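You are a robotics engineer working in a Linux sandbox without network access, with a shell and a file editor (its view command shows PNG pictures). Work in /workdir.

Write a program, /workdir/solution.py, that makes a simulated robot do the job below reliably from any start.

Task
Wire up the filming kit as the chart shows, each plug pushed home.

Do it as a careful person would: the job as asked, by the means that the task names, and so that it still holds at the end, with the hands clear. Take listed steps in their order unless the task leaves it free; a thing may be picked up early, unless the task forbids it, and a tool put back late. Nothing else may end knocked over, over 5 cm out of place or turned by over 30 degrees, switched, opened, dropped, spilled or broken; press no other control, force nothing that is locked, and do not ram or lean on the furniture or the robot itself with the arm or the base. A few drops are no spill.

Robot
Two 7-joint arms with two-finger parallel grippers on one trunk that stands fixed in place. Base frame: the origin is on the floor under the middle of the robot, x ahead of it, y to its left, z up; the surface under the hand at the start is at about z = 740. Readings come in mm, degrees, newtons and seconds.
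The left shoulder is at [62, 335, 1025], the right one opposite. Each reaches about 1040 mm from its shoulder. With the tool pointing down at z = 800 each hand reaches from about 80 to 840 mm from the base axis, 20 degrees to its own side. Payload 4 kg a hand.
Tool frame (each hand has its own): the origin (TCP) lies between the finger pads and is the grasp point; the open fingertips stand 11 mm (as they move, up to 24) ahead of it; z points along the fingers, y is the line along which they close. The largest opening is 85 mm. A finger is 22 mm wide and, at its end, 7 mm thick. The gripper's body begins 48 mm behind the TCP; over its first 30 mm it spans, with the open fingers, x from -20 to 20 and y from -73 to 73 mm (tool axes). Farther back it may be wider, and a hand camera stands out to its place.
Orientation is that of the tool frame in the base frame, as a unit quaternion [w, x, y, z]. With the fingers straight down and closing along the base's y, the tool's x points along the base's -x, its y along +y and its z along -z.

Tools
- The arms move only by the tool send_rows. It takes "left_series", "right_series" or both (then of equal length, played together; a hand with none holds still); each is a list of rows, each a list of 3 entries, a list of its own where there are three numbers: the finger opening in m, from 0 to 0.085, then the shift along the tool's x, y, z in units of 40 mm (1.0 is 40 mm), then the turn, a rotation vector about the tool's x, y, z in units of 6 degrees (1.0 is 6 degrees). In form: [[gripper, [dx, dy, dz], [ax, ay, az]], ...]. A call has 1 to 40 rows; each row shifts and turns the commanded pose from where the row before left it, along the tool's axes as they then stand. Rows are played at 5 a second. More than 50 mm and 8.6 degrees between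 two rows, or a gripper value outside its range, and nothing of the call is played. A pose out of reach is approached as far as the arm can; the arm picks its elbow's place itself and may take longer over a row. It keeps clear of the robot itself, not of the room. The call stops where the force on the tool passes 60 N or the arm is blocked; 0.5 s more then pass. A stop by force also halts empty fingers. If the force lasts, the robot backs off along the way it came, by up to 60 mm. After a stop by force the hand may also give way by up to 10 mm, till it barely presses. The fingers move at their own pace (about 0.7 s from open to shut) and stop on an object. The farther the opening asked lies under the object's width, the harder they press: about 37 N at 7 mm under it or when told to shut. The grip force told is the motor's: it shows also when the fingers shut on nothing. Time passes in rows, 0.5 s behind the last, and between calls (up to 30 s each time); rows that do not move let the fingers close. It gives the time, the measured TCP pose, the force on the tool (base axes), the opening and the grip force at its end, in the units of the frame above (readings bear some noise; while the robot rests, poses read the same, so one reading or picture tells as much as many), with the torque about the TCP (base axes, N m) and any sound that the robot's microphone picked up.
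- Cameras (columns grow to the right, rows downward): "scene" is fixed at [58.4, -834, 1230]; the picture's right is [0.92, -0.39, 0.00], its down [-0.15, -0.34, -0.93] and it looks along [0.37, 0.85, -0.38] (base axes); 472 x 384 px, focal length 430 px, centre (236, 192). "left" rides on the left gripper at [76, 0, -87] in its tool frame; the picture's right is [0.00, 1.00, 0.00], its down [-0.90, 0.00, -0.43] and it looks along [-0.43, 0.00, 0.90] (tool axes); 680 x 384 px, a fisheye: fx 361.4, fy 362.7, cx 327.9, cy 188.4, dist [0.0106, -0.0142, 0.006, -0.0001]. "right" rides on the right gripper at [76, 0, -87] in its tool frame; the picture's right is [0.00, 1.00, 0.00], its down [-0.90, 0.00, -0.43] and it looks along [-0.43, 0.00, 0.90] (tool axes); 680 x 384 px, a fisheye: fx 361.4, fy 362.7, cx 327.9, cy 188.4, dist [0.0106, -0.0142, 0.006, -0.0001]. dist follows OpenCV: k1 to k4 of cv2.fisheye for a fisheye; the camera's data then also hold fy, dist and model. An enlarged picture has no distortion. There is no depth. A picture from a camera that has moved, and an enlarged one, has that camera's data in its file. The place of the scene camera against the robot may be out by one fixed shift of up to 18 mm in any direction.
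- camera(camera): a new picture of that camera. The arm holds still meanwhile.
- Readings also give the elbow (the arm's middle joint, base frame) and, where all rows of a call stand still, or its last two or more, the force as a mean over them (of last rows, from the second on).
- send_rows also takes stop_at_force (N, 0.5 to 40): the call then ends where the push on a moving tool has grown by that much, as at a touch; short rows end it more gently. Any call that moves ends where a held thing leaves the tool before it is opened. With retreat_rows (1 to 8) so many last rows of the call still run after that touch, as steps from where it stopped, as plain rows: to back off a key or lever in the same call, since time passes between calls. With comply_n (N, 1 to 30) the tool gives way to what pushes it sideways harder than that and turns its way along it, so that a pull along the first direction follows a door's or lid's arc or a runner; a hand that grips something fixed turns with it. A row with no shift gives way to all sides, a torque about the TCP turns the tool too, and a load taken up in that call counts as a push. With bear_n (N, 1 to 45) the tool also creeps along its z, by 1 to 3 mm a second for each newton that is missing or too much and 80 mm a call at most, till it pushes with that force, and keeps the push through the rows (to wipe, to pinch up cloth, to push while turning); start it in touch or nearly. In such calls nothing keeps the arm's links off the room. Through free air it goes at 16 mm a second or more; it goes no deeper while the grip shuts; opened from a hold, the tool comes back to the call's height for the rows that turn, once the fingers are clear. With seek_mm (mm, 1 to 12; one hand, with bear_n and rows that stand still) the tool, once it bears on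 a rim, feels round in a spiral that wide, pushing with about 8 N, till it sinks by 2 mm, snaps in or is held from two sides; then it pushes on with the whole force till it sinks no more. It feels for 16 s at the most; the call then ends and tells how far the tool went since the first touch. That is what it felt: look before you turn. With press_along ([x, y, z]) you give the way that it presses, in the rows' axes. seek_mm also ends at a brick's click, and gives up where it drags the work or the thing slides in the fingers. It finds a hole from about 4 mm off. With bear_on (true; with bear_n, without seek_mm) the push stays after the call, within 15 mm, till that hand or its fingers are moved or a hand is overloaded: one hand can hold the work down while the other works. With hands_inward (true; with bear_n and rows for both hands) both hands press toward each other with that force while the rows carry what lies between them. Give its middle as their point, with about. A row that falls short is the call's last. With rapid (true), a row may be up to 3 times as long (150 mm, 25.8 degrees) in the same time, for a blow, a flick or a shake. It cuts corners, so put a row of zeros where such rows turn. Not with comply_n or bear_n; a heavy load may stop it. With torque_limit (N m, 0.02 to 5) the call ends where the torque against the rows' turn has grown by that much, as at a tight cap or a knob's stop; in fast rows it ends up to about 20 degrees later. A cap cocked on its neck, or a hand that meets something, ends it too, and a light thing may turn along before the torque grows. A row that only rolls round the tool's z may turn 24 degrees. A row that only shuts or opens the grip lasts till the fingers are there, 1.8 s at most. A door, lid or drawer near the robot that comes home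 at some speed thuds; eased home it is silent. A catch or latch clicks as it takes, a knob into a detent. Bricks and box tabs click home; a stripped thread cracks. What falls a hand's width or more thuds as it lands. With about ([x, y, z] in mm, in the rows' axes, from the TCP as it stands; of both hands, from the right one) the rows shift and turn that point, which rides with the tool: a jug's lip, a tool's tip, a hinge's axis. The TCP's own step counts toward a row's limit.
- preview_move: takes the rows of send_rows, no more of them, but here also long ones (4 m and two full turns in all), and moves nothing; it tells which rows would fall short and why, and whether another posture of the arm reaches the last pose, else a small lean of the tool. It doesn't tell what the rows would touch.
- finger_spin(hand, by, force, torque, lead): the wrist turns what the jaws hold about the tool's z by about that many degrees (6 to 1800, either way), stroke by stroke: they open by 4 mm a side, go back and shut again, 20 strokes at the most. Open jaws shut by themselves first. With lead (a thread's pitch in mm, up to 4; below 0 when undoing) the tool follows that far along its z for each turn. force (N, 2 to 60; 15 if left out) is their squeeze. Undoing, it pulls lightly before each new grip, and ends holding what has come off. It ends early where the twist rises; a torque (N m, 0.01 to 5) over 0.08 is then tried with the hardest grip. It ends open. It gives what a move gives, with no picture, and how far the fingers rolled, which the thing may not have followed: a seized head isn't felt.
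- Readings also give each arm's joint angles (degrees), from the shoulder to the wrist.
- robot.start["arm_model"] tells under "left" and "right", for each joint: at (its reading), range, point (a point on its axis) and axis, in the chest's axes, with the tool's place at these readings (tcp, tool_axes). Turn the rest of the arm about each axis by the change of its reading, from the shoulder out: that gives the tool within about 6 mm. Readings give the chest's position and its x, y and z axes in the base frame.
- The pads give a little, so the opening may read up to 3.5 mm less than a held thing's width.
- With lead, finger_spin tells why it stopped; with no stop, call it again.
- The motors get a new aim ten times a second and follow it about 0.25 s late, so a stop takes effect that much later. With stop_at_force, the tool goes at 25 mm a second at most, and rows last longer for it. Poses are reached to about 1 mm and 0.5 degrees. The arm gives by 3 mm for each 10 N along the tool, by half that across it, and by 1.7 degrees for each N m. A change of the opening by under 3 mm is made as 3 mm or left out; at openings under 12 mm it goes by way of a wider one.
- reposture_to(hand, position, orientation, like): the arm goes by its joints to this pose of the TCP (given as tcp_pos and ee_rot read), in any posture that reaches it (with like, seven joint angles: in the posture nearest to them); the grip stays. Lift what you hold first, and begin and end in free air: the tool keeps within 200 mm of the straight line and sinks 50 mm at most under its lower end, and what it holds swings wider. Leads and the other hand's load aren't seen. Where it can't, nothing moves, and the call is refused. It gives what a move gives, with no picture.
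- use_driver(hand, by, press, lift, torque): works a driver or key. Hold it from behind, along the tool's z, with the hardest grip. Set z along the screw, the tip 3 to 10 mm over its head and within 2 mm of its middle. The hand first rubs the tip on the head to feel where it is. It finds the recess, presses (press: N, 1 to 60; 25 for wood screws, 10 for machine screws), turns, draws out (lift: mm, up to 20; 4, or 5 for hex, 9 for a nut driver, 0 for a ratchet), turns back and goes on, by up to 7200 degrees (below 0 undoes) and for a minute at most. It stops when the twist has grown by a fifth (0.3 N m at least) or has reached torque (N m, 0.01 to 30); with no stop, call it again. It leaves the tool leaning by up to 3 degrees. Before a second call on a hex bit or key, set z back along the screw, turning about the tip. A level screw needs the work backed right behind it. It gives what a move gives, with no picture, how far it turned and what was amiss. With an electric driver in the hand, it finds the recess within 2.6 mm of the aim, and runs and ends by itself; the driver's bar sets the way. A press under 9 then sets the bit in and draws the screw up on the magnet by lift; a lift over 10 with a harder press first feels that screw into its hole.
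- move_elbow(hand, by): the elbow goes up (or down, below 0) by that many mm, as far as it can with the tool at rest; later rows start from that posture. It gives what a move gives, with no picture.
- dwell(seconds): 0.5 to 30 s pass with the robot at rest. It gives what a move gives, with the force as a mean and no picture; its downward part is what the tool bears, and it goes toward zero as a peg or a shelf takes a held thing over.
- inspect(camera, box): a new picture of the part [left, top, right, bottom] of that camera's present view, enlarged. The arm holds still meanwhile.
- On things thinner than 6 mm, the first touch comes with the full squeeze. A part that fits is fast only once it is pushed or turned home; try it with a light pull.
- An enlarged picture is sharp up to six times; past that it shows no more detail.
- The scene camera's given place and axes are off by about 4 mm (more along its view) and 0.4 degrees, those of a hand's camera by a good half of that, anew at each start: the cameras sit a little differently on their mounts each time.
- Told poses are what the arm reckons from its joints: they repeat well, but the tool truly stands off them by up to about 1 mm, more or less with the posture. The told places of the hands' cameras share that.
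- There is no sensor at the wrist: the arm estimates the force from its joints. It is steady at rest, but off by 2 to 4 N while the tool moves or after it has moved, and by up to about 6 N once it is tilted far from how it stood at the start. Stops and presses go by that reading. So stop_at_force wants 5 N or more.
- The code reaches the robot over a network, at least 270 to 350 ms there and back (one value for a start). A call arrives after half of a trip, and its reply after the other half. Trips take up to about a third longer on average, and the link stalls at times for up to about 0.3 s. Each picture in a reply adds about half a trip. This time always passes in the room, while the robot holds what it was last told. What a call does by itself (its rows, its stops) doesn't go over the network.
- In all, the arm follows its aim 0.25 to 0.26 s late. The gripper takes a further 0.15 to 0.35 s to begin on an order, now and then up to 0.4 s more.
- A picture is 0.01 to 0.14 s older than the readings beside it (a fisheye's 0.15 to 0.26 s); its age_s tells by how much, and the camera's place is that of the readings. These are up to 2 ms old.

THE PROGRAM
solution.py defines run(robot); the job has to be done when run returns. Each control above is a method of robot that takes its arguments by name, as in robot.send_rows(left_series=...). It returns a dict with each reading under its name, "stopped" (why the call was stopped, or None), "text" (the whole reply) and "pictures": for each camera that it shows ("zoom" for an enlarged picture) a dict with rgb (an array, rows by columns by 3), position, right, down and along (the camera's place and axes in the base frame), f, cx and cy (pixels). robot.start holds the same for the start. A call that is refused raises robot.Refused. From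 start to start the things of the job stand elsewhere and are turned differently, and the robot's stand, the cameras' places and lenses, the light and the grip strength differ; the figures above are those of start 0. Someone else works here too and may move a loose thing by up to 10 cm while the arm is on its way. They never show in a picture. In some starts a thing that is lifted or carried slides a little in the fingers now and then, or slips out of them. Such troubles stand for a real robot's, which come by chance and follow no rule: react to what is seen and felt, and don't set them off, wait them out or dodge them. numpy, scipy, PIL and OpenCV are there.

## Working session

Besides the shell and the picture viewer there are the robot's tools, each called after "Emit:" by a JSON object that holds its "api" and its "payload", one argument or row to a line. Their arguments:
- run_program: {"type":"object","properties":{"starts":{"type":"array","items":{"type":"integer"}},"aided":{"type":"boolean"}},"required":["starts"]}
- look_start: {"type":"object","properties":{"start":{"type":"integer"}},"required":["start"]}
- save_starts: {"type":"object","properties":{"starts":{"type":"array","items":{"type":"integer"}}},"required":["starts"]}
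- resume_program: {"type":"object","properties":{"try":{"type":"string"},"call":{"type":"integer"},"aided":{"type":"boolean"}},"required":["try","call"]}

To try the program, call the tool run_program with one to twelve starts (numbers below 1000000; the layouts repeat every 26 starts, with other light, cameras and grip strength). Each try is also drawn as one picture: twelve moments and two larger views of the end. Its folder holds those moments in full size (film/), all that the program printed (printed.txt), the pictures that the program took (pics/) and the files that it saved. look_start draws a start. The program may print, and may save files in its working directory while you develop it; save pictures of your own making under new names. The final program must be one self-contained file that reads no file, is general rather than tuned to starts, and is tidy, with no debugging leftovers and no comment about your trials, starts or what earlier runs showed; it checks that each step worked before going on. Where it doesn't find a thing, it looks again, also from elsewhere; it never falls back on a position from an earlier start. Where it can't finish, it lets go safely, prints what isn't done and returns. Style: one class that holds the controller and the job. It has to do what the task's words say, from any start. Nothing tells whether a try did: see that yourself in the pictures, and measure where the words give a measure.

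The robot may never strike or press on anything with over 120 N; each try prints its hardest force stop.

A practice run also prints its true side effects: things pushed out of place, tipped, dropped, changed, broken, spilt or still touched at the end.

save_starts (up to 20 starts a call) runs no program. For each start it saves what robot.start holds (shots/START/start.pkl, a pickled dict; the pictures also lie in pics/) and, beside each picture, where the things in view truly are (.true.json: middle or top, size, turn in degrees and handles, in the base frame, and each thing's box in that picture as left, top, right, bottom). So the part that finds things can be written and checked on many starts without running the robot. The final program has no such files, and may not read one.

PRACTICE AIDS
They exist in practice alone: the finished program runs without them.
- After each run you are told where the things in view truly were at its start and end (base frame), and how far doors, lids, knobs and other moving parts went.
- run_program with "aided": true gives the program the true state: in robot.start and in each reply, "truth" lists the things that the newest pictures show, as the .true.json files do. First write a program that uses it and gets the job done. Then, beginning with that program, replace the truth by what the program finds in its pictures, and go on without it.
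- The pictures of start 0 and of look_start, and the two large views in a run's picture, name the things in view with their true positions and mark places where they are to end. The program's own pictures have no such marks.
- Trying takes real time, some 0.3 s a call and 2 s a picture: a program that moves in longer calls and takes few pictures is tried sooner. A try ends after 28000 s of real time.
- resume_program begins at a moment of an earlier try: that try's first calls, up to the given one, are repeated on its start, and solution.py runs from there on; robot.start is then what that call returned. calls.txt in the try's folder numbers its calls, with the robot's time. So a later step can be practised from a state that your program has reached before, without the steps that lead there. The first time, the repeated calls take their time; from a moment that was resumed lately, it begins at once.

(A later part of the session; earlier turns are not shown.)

View /workdir/v/a.png

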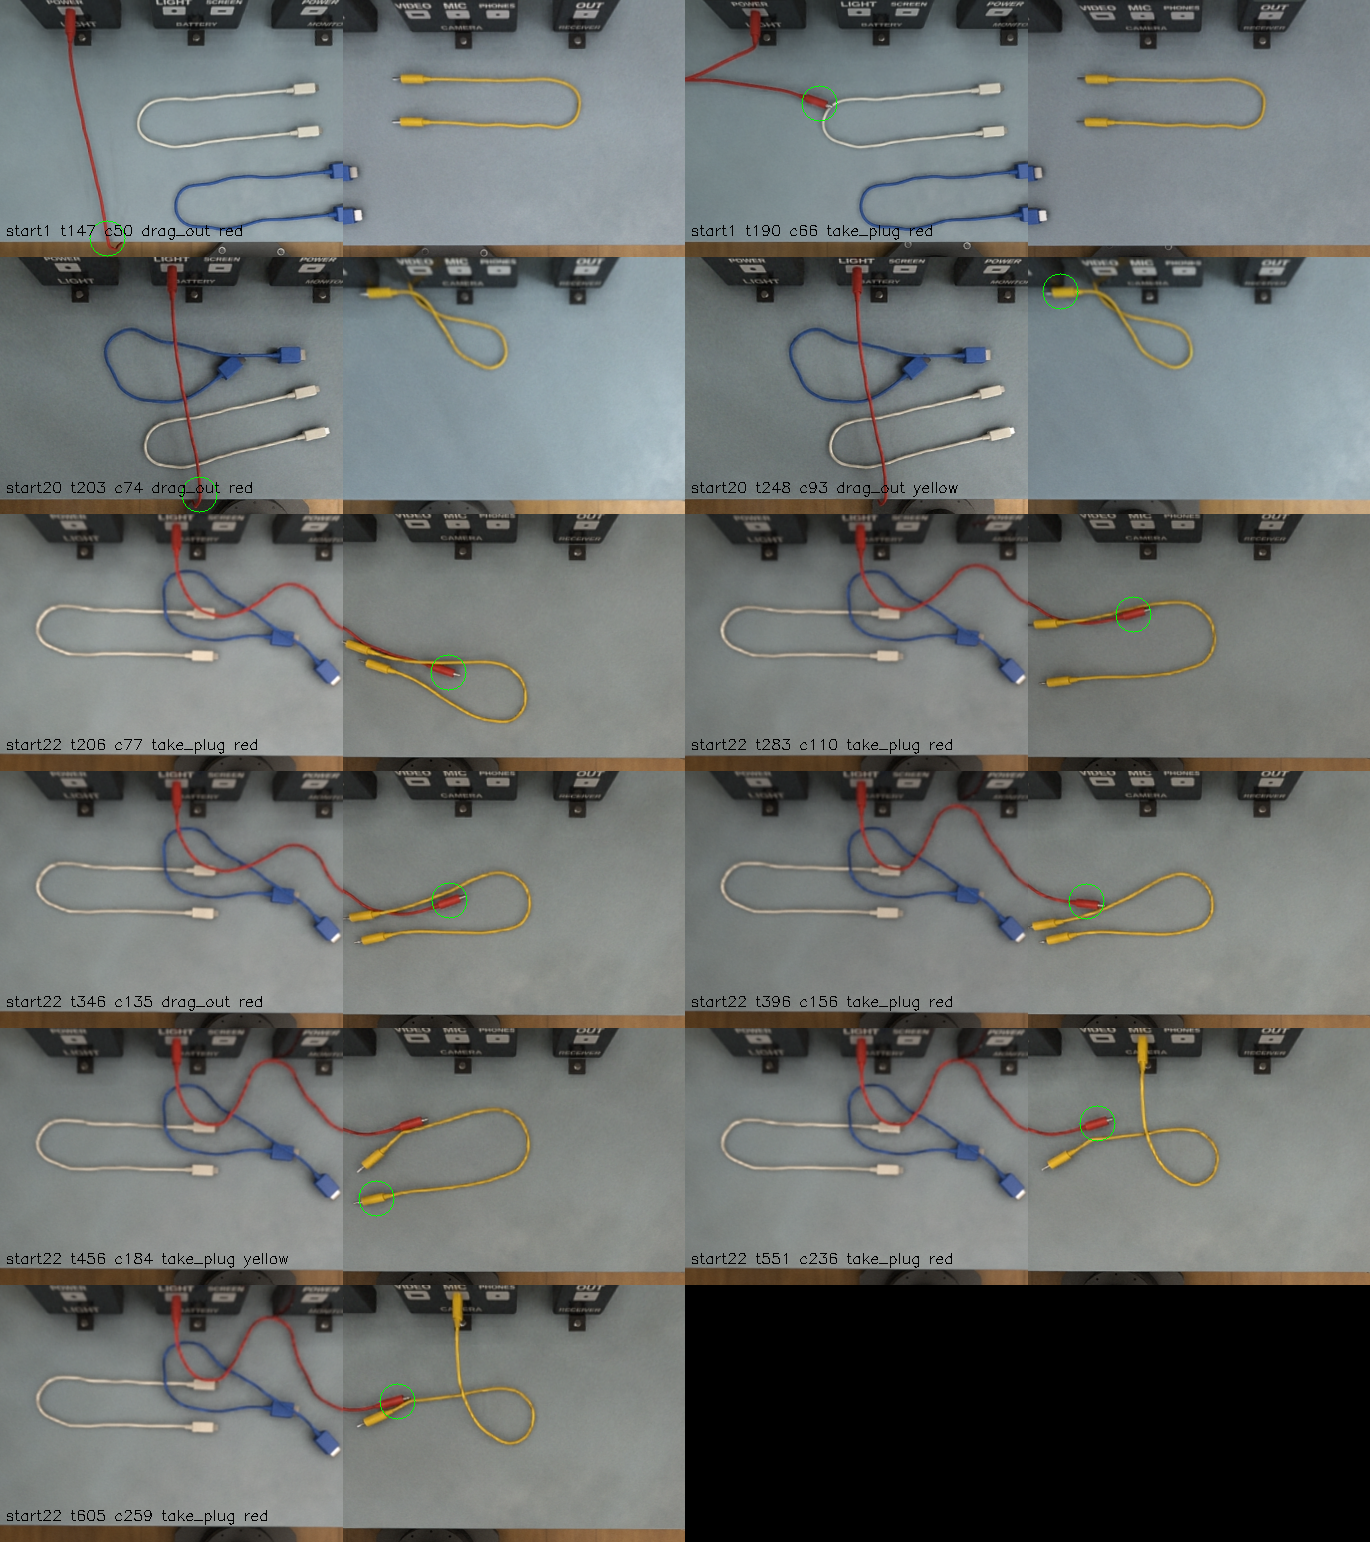

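```bash
cd /workdir; cat build.sh; wc -l src/*.py dev/*.py; cat src/a_head.py
```

```text
#!/bin/bash
cd /workdir
python3 - "$@" <<'P'
import sys
s=''.join(open(f'src/{n}.py').read() for n in('a_head','b_vis','c_ctl','d_job')).replace('PLUG_IN\n',open('src/e_plug.py').read())
if len(sys.argv)==1: s=''.join(l for l in s.splitlines(True) if '# DEV' not in l)
for f in sys.argv[1:]: s+=open(f).read()
compile(s,'solution.py','exec'); open('solution.py','w').write(s); print(len(s.split('\n')),'lines')
P
   184 src/a_head.py
   274 src/b_vis.py
   291 src/c_ctl.py
   427 src/d_job.py
   128 src/e_plug.py
    61 dev/base.py
    17 dev/blue.py
    89 dev/dbg.py
    15 dev/drift.py
   170 dev/e1.py
    82 dev/e2.py
    31 dev/e3.py
     9 dev/ed.py
    14 dev/ex1.py
    46 dev/ex2.py
    40 dev/ex3.py
    57 dev/ex4.py
    28 dev/ex5.py
    62 dev/fit.py
    21 dev/init.py
    30 dev/kin.py
    12 dev/mont.py
    15 dev/mont2.py
    11 dev/mt.py
    38 dev/off.py
    13 dev/offs.py
     5 dev/opt.py
     4 dev/pk.py
    19 dev/plans.py
    14 dev/pp.py
    19 dev/sum.py
    24 dev/t1.py
    12 dev/t10.py
    25 dev/t2.py
    14 dev/t3.py
     7 dev/t4.py
    13 dev/t5.py
    30 dev/t6.py
    15 dev/t7.py
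    19 dev/t8.py
    25 dev/t9.py
    76 dev/vis.py
     9 dev/x1.py
  2495 total
"""Wire up the filming kit: both plugs of each lead go into the ports that the chart names.

Lengths are in mm and angles in degrees. A pose is a pair (position, rotation matrix) in the base frame.
A plug's own frame has its origin in the middle of its body, x toward its tip and z up.
"""
from functools import lru_cache
from itertools import product
from types import SimpleNamespace

import cv2
import numpy as np
from scipy.ndimage import map_coordinates
from scipy.optimize import least_squares
from scipy.spatial.transform import Rotation

# The kit: its ports from left to right, and the chart.
PORTS = ("LIGHT POWER", "BATTERY LIGHT", "BATTERY SCREEN", "MONITOR POWER", "MONITOR VIDEO",
         "CAMERA VIDEO", "CAMERA MIC", "CAMERA PHONES", "RECEIVER OUT")
CHART = {"red": ("LIGHT POWER", "BATTERY LIGHT"),
         "yellow": ("CAMERA MIC", "RECEIVER OUT"),
         "blue": ("MONITOR VIDEO", "CAMERA VIDEO"),
         "white": ("BATTERY SCREEN", "MONITOR POWER")}
PLUGS = {"yellow": SimpleNamespace(tip=14.0, wide=12.0, thick=12.0, round=True),
         "red": SimpleNamespace(tip=10.0, wide=12.0, thick=12.0, round=True),
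         "blue": SimpleNamespace(tip=9.0, wide=21.0, thick=12.0, round=False),
         "white": SimpleNamespace(tip=6.5, wide=14.0, thick=9.0, round=False)}
HALF_BODY = 15.0                    # half the length of a plug's body
RELIEF = 7.5                        # the thickness of the strain relief behind it
CORD = 4.5                          # and of the cable
PLATE = np.array([28.0, 18.0])      # the light plate round each port
TABLE_Z = 740.0
PORT_Z = TABLE_Z + 50.0
CABLE = 470.0                       # the least that a lead reaches from its port
KIT_TOP = TABLE_Z + 210.0

# The robot.
SIDE = {"left": 1, "right": -1}
SHOULDER = np.array([60.0, 335.0, 1025.0])
UPPER_ARM, FOREARM, WRIST_TO_TCP = 420.8, 314.3, 309.5
SWIVEL = 40.0                       # how far the elbow is held out to the side
JOINT_STIFFNESS = np.array([800.0] * 4 + [410.0] * 3)   # N m for a radian
FINGER_HEEL = np.array([11.0, 0.0, 24.5])   # lowest corner of the shut fingers, in the tool frame
FINGER_TOE = np.array([-11.0, 0.0, 24.5])   # and their foremost
TILT = 20.0                         # forward lean of the fingers, which keeps the hand off the devices
AHEAD, LEFT, UP = np.eye(3)

# The way of working.
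CLEAR_Z = TABLE_Z + 140.0           # height of the TCP at which an empty hand crosses the leads
CARRY_Z = TABLE_Z + 97.0            # and the least at which it carries a plug
HOVER = 70.0                        # the hand looks at what it is to take from this far above its grasp
SKEWS = (0, -15, 15, -30, 30, -45, 45)      # angles at which fingers may come down over a plug
AIMS = ((0, 0), (0, 0), (0, 2), (0, -2), (2, 0), (-2, 0))   # where a plug feels for the opening, aside and up
GRIP_FORCES = (21, 24, 27)          # the hardest pushes on a plug held by its body
SHOULDER_FORCES = (14, 22, 30, 38, 45)      # and with the fingers behind its body
ROCKS = ((0, 0, 0), (0, 0, 3), (0, 0, -3), (0, 2, 0), (0, -2, 0))   # how it is rocked meanwhile, to straighten it
SNAG_FORCE = 14.0
MOST_SWING = 215.0                  # a held plug is turned no farther, lest its cable wind round the fingers
HEELS = {0.0: 11.0, TILT: 6.0, 38.0: 1.0}   # for each lean of the fingers, how far their heel is behind what they take
BENDS = (0, -25, 25, -50, 50)       # how a plug that is set down may be turned from the way its cable trails
TIP_OVER = 50.0                     # the roll at which a flat plug that stands on its edge is let go
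TRACE_STEP = 5.0
MOST_STEPS = 60

Setback = RuntimeError              # a step did not work: the hand lets go, and the job looks at the table again


# ---------------------------------------------------------------- geometry

def wrap(angle):
    return (angle + 180.0) % 360.0 - 180.0


def turn(axis, angle):
    return Rotation.from_rotvec(np.radians(angle) * np.asarray(axis)).as_matrix()


def turn_between(first, second):
    """The rotation vector from one orientation to another, in the axes of the first."""
    return np.degrees(Rotation.from_matrix(first.T @ second).as_rotvec())


def tool_axes(yaw, tilt):
    """Fingers down and leaning toward the heading `yaw`, with the camera behind them."""
    return turn(UP, yaw) @ turn(LEFT, 180.0 - tilt)


def heading(axes):
    """The heading of a tool or a plug, told by its y axis."""
    return np.degrees(np.arctan2(-axes[0, 1], axes[1, 1]))


def pitch_of(axes):
    """How far a plug points downward."""
    return -np.degrees(np.arcsin(axes[2, 0]))


def resting(colour, place, yaw, pitch):
    """The pose of a plug on the table at a place: flat, unless its pitch shows that one end is propped up."""
    pitch *= abs(pitch) > 4
    level = TABLE_Z + PLUGS[colour].thick / 2 + HALF_BODY * abs(np.sin(np.radians(pitch)))
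    return np.r_[place[:2], level], turn(UP, yaw) @ turn(LEFT, pitch)


def compose(outer, inner):
    return outer[0] + outer[1] @ inner[0], outer[1] @ inner[1]


def invert(pose):
    return -pose[1].T @ pose[0], pose[1].T


def shifted(pose, shift):
    return pose[0] + shift, pose[1]


def between(first, second, swing, step=35.0):
    """Poses from first to second, a row apart, the heading changing by `swing` on the way."""
    lean = turn_between(first[1], turn(UP, -swing) @ second[1])
    shift = second[0] - first[0]
    count = int(max(1, np.linalg.norm(shift) / step + 1, (abs(swing) + np.linalg.norm(lean)) / 8.0 + 1))
    return [(first[0] + shift * part, turn(UP, swing * part) @ first[1] @ turn(lean, part))
            for part in np.arange(1, count + 1) / count]


def dragged(end, start, shift, length):
    """Where the end of a cable of that length comes to lie when its start is drawn straight across the table."""
    for part in np.linspace(0, 1, 12):
        cable = (end - start - part * shift) * [1, 1, 0]
        end = end - cable * max(0.0, 1 - length / (np.linalg.norm(cable) + 1e-6))
    return end


def reach_over(hand, place):
    """The cost of a hand's reaching over to the other side."""
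    return 0.04 * max(0, -SIDE[hand] * place[1])


def elbow_place(hand, wrist, leeway=0.0):
    """The elbow, held out to the side, for a place of the wrist; None if that is too near or too far."""
    shoulder = SHOULDER * [1, SIDE[hand], 1]
    span = np.linalg.norm(wrist - shoulder)
    if not 262.0 - 8 * leeway < span < 712.0 + 8 * leeway:
        return None
    along = (wrist - shoulder) / span
    above = (UP - along[2] * along) / np.sqrt(1 - along[2] ** 2)
    run = (UPPER_ARM ** 2 - FOREARM ** 2 + span ** 2) / (2 * span)
    return shoulder + run * along + np.sqrt(UPPER_ARM ** 2 - run ** 2) * turn(along, -SIDE[hand] * SWIVEL) @ above


def posture(hand, pose, leeway=0.0):
    """Joint angles at a pose, with the elbow out and the wrist bent back; None if the arm can't be so.

    With a leeway of 1 it may come nearer to its limits.
    """
    side, wrist = SIDE[hand], pose[0] - pose[1][:, 2] * WRIST_TO_TCP
    elbow = elbow_place(hand, wrist, leeway)
    if elbow is None:
        return None
    upper, fore = (elbow - SHOULDER * [1, side, 1]) / UPPER_ARM, (wrist - elbow) / FOREARM
    hinge = np.cross(upper, fore)
    bend = np.degrees(np.arctan2(np.linalg.norm(hinge), upper @ fore))
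    hinge /= np.linalg.norm(hinge)
    upper_axes, fore_axes = (np.c_[np.cross(hinge, link), hinge, link] for link in (upper, fore))
    top = Rotation.from_matrix(upper_axes).as_euler("ZYZ", degrees=True)
    end = Rotation.from_matrix(fore_axes.T @ pose[1] * [-1, -1, 1]).as_euler("ZYZ", degrees=True)
    joints = np.array([-side * top[0], top[1], side * top[2], bend,
                       wrap(side * end[0] + 180), -end[1], wrap(side * end[2] + 180)])
    free = abs(joints[4]) < 166 + 6 * leeway and -111 - 4 * leeway < joints[5] < -10 and abs(joints[6]) < 160 + 10 * leeway
    return joints if free else None


@lru_cache
def hand_boxes(opening):
    """The fingers, their links, the gripper's body and the camera as boxes (low, high) in the tool frame."""
    pad = opening / 2 + 8.0
    slabs = ((11, pad, -12, 24.5), (14, pad + 23, -35, -15), (20, 35, -75, -15), (14, 60, -50, -35),
             (14, 70, -80, -50), (40, 45, -200, -70))
    return np.array([((-x, -y, back), (x, y, front)) for x, y, back, front in slabs]
                    + [((40, -30, -125), (104, 30, -68))], float)


@lru_cache
def hand_corners(opening):
    return np.array([corner for box in hand_boxes(opening) for corner in product(*box.T)])
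```

```bash
cd /workdir; cat src/c_ctl.py
```

```text
# ---------------------------------------------------------------- the controller and the job

class Wiring:
    def __init__(self, robot):
        self.robot = robot
        self.reply = self.start = robot.start
        self.aim = {hand: self.pose(hand) for hand in SIDE}
        self.opening = dict.fromkeys(SIDE, 85.0)
        self.lens = {hand: make_view(robot.start["pictures"][hand]) for hand in SIDE}
        self.mount = {hand: compose(invert(self.pose(hand)), (lens.eye, lens.axes)) for hand, lens in self.lens.items()}
        self.face = self.middle = self.edge = None      # x of the devices' fronts, y of the kit, x of the table's edge
        self.ports = {}         # port: its place, as surveyed
        self.sighted = {}       # (hand, port): its place as that hand's camera sees it from close by
        self.seated = {}        # port: the plug in it (its colour, the hand, where that held it, whether it is home)
        self.snapped = False    # whether a plug was heard to snap in
        self.failures = []      # (colour, place, hand) of each take that came to nothing
        self.efforts = []       # the colour of each step since a plug last went in

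    # ------------------------------------------------------------ moving

    def pose(self, hand):
        w, x, y, z = self.reply[hand + "_ee_rot"]
        return np.array(self.reply[hand + "_tcp_pos"], float), Rotation.from_quat([x, y, z, w]).as_matrix()

    def width(self, hand):
        return self.reply[hand + "_width"]

    def play(self, hand, poses, **options):
        """One call that takes the hand through the poses, one a row."""
        rows = []
        for pose in poses:
            place, axes = self.aim[hand]
            rows.append([self.opening[hand] / 1000, (axes.T @ (pose[0] - place) / 40).tolist(),
                         (turn_between(axes, pose[1]) / 6).tolist()])
            self.aim[hand] = pose
        self.reply = self.robot.send_rows(**{hand + "_series": rows}, **options)
        self.snapped |= "snap" in (self.reply.get("heard") or "")
        if self.reply["stopped"]:
            self.aim[hand] = self.pose(hand)

    def follow(self, hand, poses, **options):
        """Go along the poses through free air. Tells whether the hand got to the last of them."""
        for first in range(0, len(poses), 40):
            self.play(hand, poses[first:first + 40], **options)
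            (place, axes), (true_place, true_axes) = self.aim[hand], self.pose(hand)
            shift, twist = true_place - place, turn_between(axes, true_axes)
            if self.reply["stopped"] or np.linalg.norm(shift) > 4 or np.linalg.norm(twist) > 2.5:
                self.aim[hand] = self.pose(hand)
                return False
            self.aim[hand] = place + 0.3 * shift, axes @ turn(twist, 0.3)
        return True

    def move(self, hand, pose, step=35.0, **options):
        """Go straight to a pose nearby."""
        swing = wrap(heading(pose[1]) - heading(self.aim[hand][1]))
        return self.follow(hand, between(self.aim[hand], pose, swing, step), **options)

    def grip(self, hand, opening):
        self.opening[hand] = min(opening, 85.0)
        self.play(hand, [self.aim[hand]])

    def reposture(self, hand):
        """Bring an arm, high over its own side, into the posture in which its wrist has the most room."""
        for attempt in range(2):
            for x, y, z in product((420, 520, 340), (300, 420, 200), (1130, 1220)):
                pose = np.array([x, SIDE[hand] * y, z], float), tool_axes(0, 10)
                *vector, scalar = Rotation.from_matrix(pose[1]).as_quat().tolist()
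                try:
                    self.reply = self.robot.reposture_to(hand=hand, position=pose[0].tolist(), orientation=[scalar, *vector],
                                                         like=posture(hand, pose, 1.0).tolist())
                except self.robot.Refused:
                    continue
                self.aim[hand] = self.pose(hand)
                return
            self.move(hand, (np.array([480.0, SIDE[hand] * 330.0, 1150.0]), self.aim[hand][1]))
        raise Setback(f"the {hand} arm found no way into its working posture")

    def spread_elbow(self, hand):
        """Bring the elbow back out to the side, where the wrist has room to turn."""
        place, axes = self.pose(hand)
        elbow = elbow_place(hand, place - axes[:, 2] * WRIST_TO_TCP)
        if elbow is not None and self.reply[hand + "_elbow"][2] > elbow[2] + 30:
            self.reply = self.robot.move_elbow(hand=hand, by=float(elbow[2] - self.reply[hand + "_elbow"][2]))
            self.aim[hand] = self.pose(hand)

    def clearance(self, pose, opening):
        """How far the hand stays off the fronts of the devices."""
        corners = pose[0] + hand_corners(opening) @ pose[1].T
        return self.face - corners[corners[:, 2] < KIT_TOP, 0].max(initial=-np.inf)

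    def unhindered(self, pose, opening, margin=4.0):
        """Whether the hand can come down to a pose off the devices, the seated plugs and the start of their cables."""
        shadow = np.reshape([self.ports[port] - [back, 0, down] for port in self.seated
                             for back in range(5, 70, 10) for down in range(-5, 50, 10)], (-1, 3))
        local, boxes = ((shadow - pose[0]) @ pose[1])[:, None], hand_boxes(opening)
        return (self.clearance(pose, opening) > margin
                and not np.any(np.all((local > boxes[:, 0] - 11) & (local < boxes[:, 1] + 11), axis=2)))

    def route(self, hand, start, goal, margin, most_swing=360.0):
        """Poses from start to goal that the arm can follow, `margin` off the devices; None if there are none."""
        def passable(poses):
            last = posture(hand, start, 1.0)
            for pose in poses:
                joints = posture(hand, pose, 1.0)
                if joints is None or (last is not None and np.abs(joints - last)[4:].max() > 90):
                    return False
                last = joints
            return all(self.clearance(pose, opening) > least - 1 for pose in poses)

        opening = self.opening[hand]
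        least = min(margin, self.clearance(start, opening), self.clearance(goal, opening))
        short = wrap(heading(goal[1]) - heading(start[1]))
        swings = [swing for swing in (short, short - 360 * np.sign(short)) if abs(swing) <= most_swing]
        for rise, swing in product((0, 70, 150), swings):
            direct = between(start, goal, swing)
            if rise == 0 and passable(direct):
                return direct
            for back, along, part in product((130, 170, 100, 220), (0.5, 0, 1), (0.5, 1, 0)):
                y = start[0][1] + along * (goal[0][1] - start[0][1])
                via = (np.array([self.face - back, y, max(start[0][2], goal[0][2]) + rise]),
                       turn(UP, swing * part) @ start[1])
                poses = between(start, via, swing * part) + between(via, goal, swing * (1 - part))
                if passable(poses):
                    return poses
        return None

    def rest_pose(self, hand):
        return np.array([400.0, SIDE[hand] * 470.0, 1100.0]), tool_axes(0, 0)

    def travel(self, hand, goal, opening=None):
        """Take the empty hand to a pose: up, across above the leads, and down."""
        if opening is not None:
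            self.opening[hand] = min(opening, 85.0)
        for last_try in (False, True):
            start = self.aim[hand]
            level = CLEAR_Z if np.linalg.norm((goal[0] - start[0])[:2]) > 40 else 0.0
            start_top, goal_top = (shifted(end, UP * max(0.0, level - end[0][2])) for end in (start, goal))
            across = self.route(hand, start_top, goal_top, 25.0)
            if across and self.follow(hand, between(start, start_top, 0) + across + between(goal_top, goal, 0)):
                return
            if last_try:
                raise Setback(f"the {hand} arm did not get there")
            self.move(hand, shifted(self.aim[hand], UP * max(0.0, KIT_TOP + 100 - self.aim[hand][0][2])))
            self.reposture(hand)

    def make_room(self, hand, *places):
        """Send the other arm to rest if this hand is to work near it."""
        other = "left" if hand == "right" else "right"
        nearest = max(SIDE[other] * place[1] for place in places)
        here, rest = self.aim[other][0], self.rest_pose(other)
        if SIDE[other] * here[1] - nearest < 380 and np.linalg.norm(here - rest[0]) > 30:
            self.travel(other, rest)

    def carry_route(self, hand, colour, goal):
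        """Poses that lift a lead's end, take it across and lower it; None if there are none.

        The longer the way, the higher it goes, so that the cable peels off the table and does not sweep it.
        """
        start = self.aim[hand]
        highest = np.clip(TABLE_Z + 0.55 * np.linalg.norm(goal[0] - start[0]), CARRY_Z, CARRY_Z + 130)
        for level in (highest, (highest + CARRY_Z) / 2, CARRY_Z):
            start_top, goal_top = (shifted(end, UP * max(0.0, level - end[0][2])) for end in (start, goal))
            if level == CARRY_Z or self.within_cable(colour, start_top[0], 30):
                across = self.route(hand, start_top, goal_top, 60.0, MOST_SWING)
                if across:
                    return between(start, start_top, 0) + across + between(goal_top, goal, 0)
        return None

    def carry(self, hand, colour, goal):
        poses = self.carry_route(hand, colour, goal)
        if not poses:
            raise Setback("no way to carry it there")
        if not self.follow(hand, poses, stop_at_force=SNAG_FORCE):
            raise Setback(f"the carry ended early ({self.reply['stopped']})")

    def let_go(self, hand):
        """Set down whatever the hand may hold, open it and raise it."""
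        if self.opening[hand] == 0:
            if self.width(hand) > 2:
                place, axes = self.aim[hand] = self.pose(hand)
                if place[2] > PORT_Z:
                    self.move(hand, (np.r_[min(place[0], self.face - 120), place[1:]], axes), stop_at_force=SNAG_FORCE)
                place, axes = self.aim[hand]
                drop = (place + axes @ FINGER_HEEL)[2] - TABLE_Z - 2
                self.move(hand, shifted(self.aim[hand], -UP * drop), stop_at_force=8)
            self.grip(hand, self.width(hand) + 12)
        self.move(hand, shifted(self.aim[hand], UP * max(0.0, CLEAR_Z - self.aim[hand][0][2])), step=20)

    # ------------------------------------------------------------ looking

    def zoom(self, hand, point, radius):
        """An enlarged picture from a hand's camera of what lies within `radius` of a point."""
        eye, axes = compose(self.pose(hand), self.mount[hand])
        seen, lens = (point - eye) @ axes, self.lens[hand]
        off_axis = np.hypot(seen[0], seen[1]) + 1e-6
        pixel = lens.centre + lens.focal * np.arctan2(off_axis, seen[2]) * seen[:2] / off_axis
        size = np.array(lens.rgb.shape[1::-1])
        half = int(min(lens.focal * np.arctan(radius / np.linalg.norm(seen)), size[1] / 2))
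        pixel = np.clip(pixel, half, size - half).astype(int)
        return self.enlarge(hand, [*(pixel - half), *(pixel + half)])

    def enlarge(self, hand, box):
        return make_view(self.robot.inspect(camera=hand, box=[int(side) for side in box])["pictures"]["zoom"])

    def wide_view(self, hand):
        rows, columns = self.lens[hand].rgb.shape[:2]
        return self.enlarge(hand, [0.09 * columns, 0, 0.88 * columns, rows])

    def survey(self):
        """Find the row of ports. They are told apart by their order."""
        self.face, plates = 10000.0, []
        for hand in sorted(SIDE, key=lambda hand: -SIDE[hand] * self.aim[hand][0][1]):
            self.reposture(hand)
        for x, y in ((400, 230), (470, 300), (470, 170), (380, 380)):
            for hand, side in SIDE.items():
                self.travel(hand, (np.array([x, side * y, 1040.0]), tool_axes(0, 22)))
                view = self.wide_view(hand)
                plates += [place for place in merge(find_plates(view), 12) if fit_plate([view], place)[1] > 0.6]
            face = np.median([plate[0] for plate in plates]) if plates else 0.0
            row = merge([np.array([face, plate[1], PORT_Z]) for plate in plates if abs(plate[0] - face) < 20], 22)
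            if len(row) == len(PORTS):
                self.ports = dict(zip(PORTS, sorted(row, key=lambda place: -place[1])))
                self.face, self.middle, self.edge = face, np.mean([place[1] for place in row]), face - 280
                return
        raise Setback("the ports were not all found")

    def plan_of(self, view, low, high, level):
        bare = (self.edge + 15, self.middle - 500), (self.face - 30, self.middle + 500)
        return map_table(view, np.maximum(low, (self.edge - 60, -np.inf)), np.minimum(high, (self.face + 8, np.inf)),
                         level, bare)

    def loose_plugs(self, plan, colour):
        """The plugs of a colour on a plan that lie on the table and are not seated ones."""
        homes = [anchor - AHEAD * HALF_BODY for anchor in self.anchors(colour)]
        ghosts = [plan.eye + (home - plan.eye) * (TABLE_Z + 5 - plan.eye[2]) / (PORT_Z - plan.eye[2]) for home in homes]
        plugs = [plug for plug in find_plugs(plan, colour)
                 if all(np.linalg.norm(plug.pose[0] - ghost) > 25 for ghost in ghosts)]
        for plug in plugs:
            plug.plan = plan
        return plugs

    def overview(self, stray):
        """Plans of both halves of the table, from viewpoints shifted by `stray`."""
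        plans = []
        for hand in sorted(SIDE, key=lambda hand: SIDE[hand] * (self.aim[hand][0][1] - self.middle)):
            place = np.array([self.face - 140, self.middle + SIDE[hand] * 230, 1090.0]) + stray
            self.travel(hand, (place, tool_axes(0, 0)), 85)
            if self.reply[hand + "_joint angles"][5] > 0:
                self.reposture(hand)
                self.travel(hand, (place, tool_axes(0, 0)))
            plans.append(self.plan_of(self.wide_view(hand), (-np.inf, place[1] - 390), (np.inf, place[1] + 390), TABLE_Z + 5))
        self.edge = np.mean([plan.low[0] + np.argmax(plan.table.mean(1) > 0.5) for plan in plans])
        for plan in plans:
            self.trim(plan)
        return plans

    def trim(self, plan):
        """Strike from a plan what lies beyond the table's edge."""
        for mask in plan.leads.values():
            mask[:max(0, int(self.edge + 2 - plan.low[0]))] = False

    def port_view(self, place):
        """The tool's pose from which the camera sees a place along the same ray as it sees a held plug.

        The errors of the camera's mount then shift port and plug alike, and cancel.
        """
        return place + [-40, 0, 43], tool_axes(0, TILT)

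    def sight_port(self, hand, port):
        """Measure a port with the camera of the hand that is to plug it."""
        if (hand, port) not in self.sighted:
            place = self.ports[port]
            self.travel(hand, self.port_view(place), 50)
            view = self.zoom(hand, place, 36)
            seen = [plate for plate in merge(find_plates(view), 12) if abs(plate[1] - place[1]) < 15]
            place, share = fit_plate([view], seen[0] if seen else place)
            if share < 0.6:
                raise Setback(f"{port} is not in plain sight")
            self.sighted[hand, port] = at_level(view, place, PORT_Z)

    def gap_at(self, hand, port, colour):
        """How far the plug in a port stands off its plate; None if no plug shows there."""
        home = self.sighted[hand, port] - AHEAD * HALF_BODY
        view = self.zoom(hand, home - AHEAD * 5, 42)
        (place, axes), share = max((fit_plug([view], colour, (home - AHEAD * gap, np.eye(3)), (4, 2, 3, 1, 2, 4))
                                    for gap in (0, 5, 10)), key=lambda fit: fit[1])
        if share < 0.45:
            return None
        return self.sighted[hand, port][0] - at_level(view, place + axes[:, 0] * HALF_BODY, PORT_Z)[0]
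```

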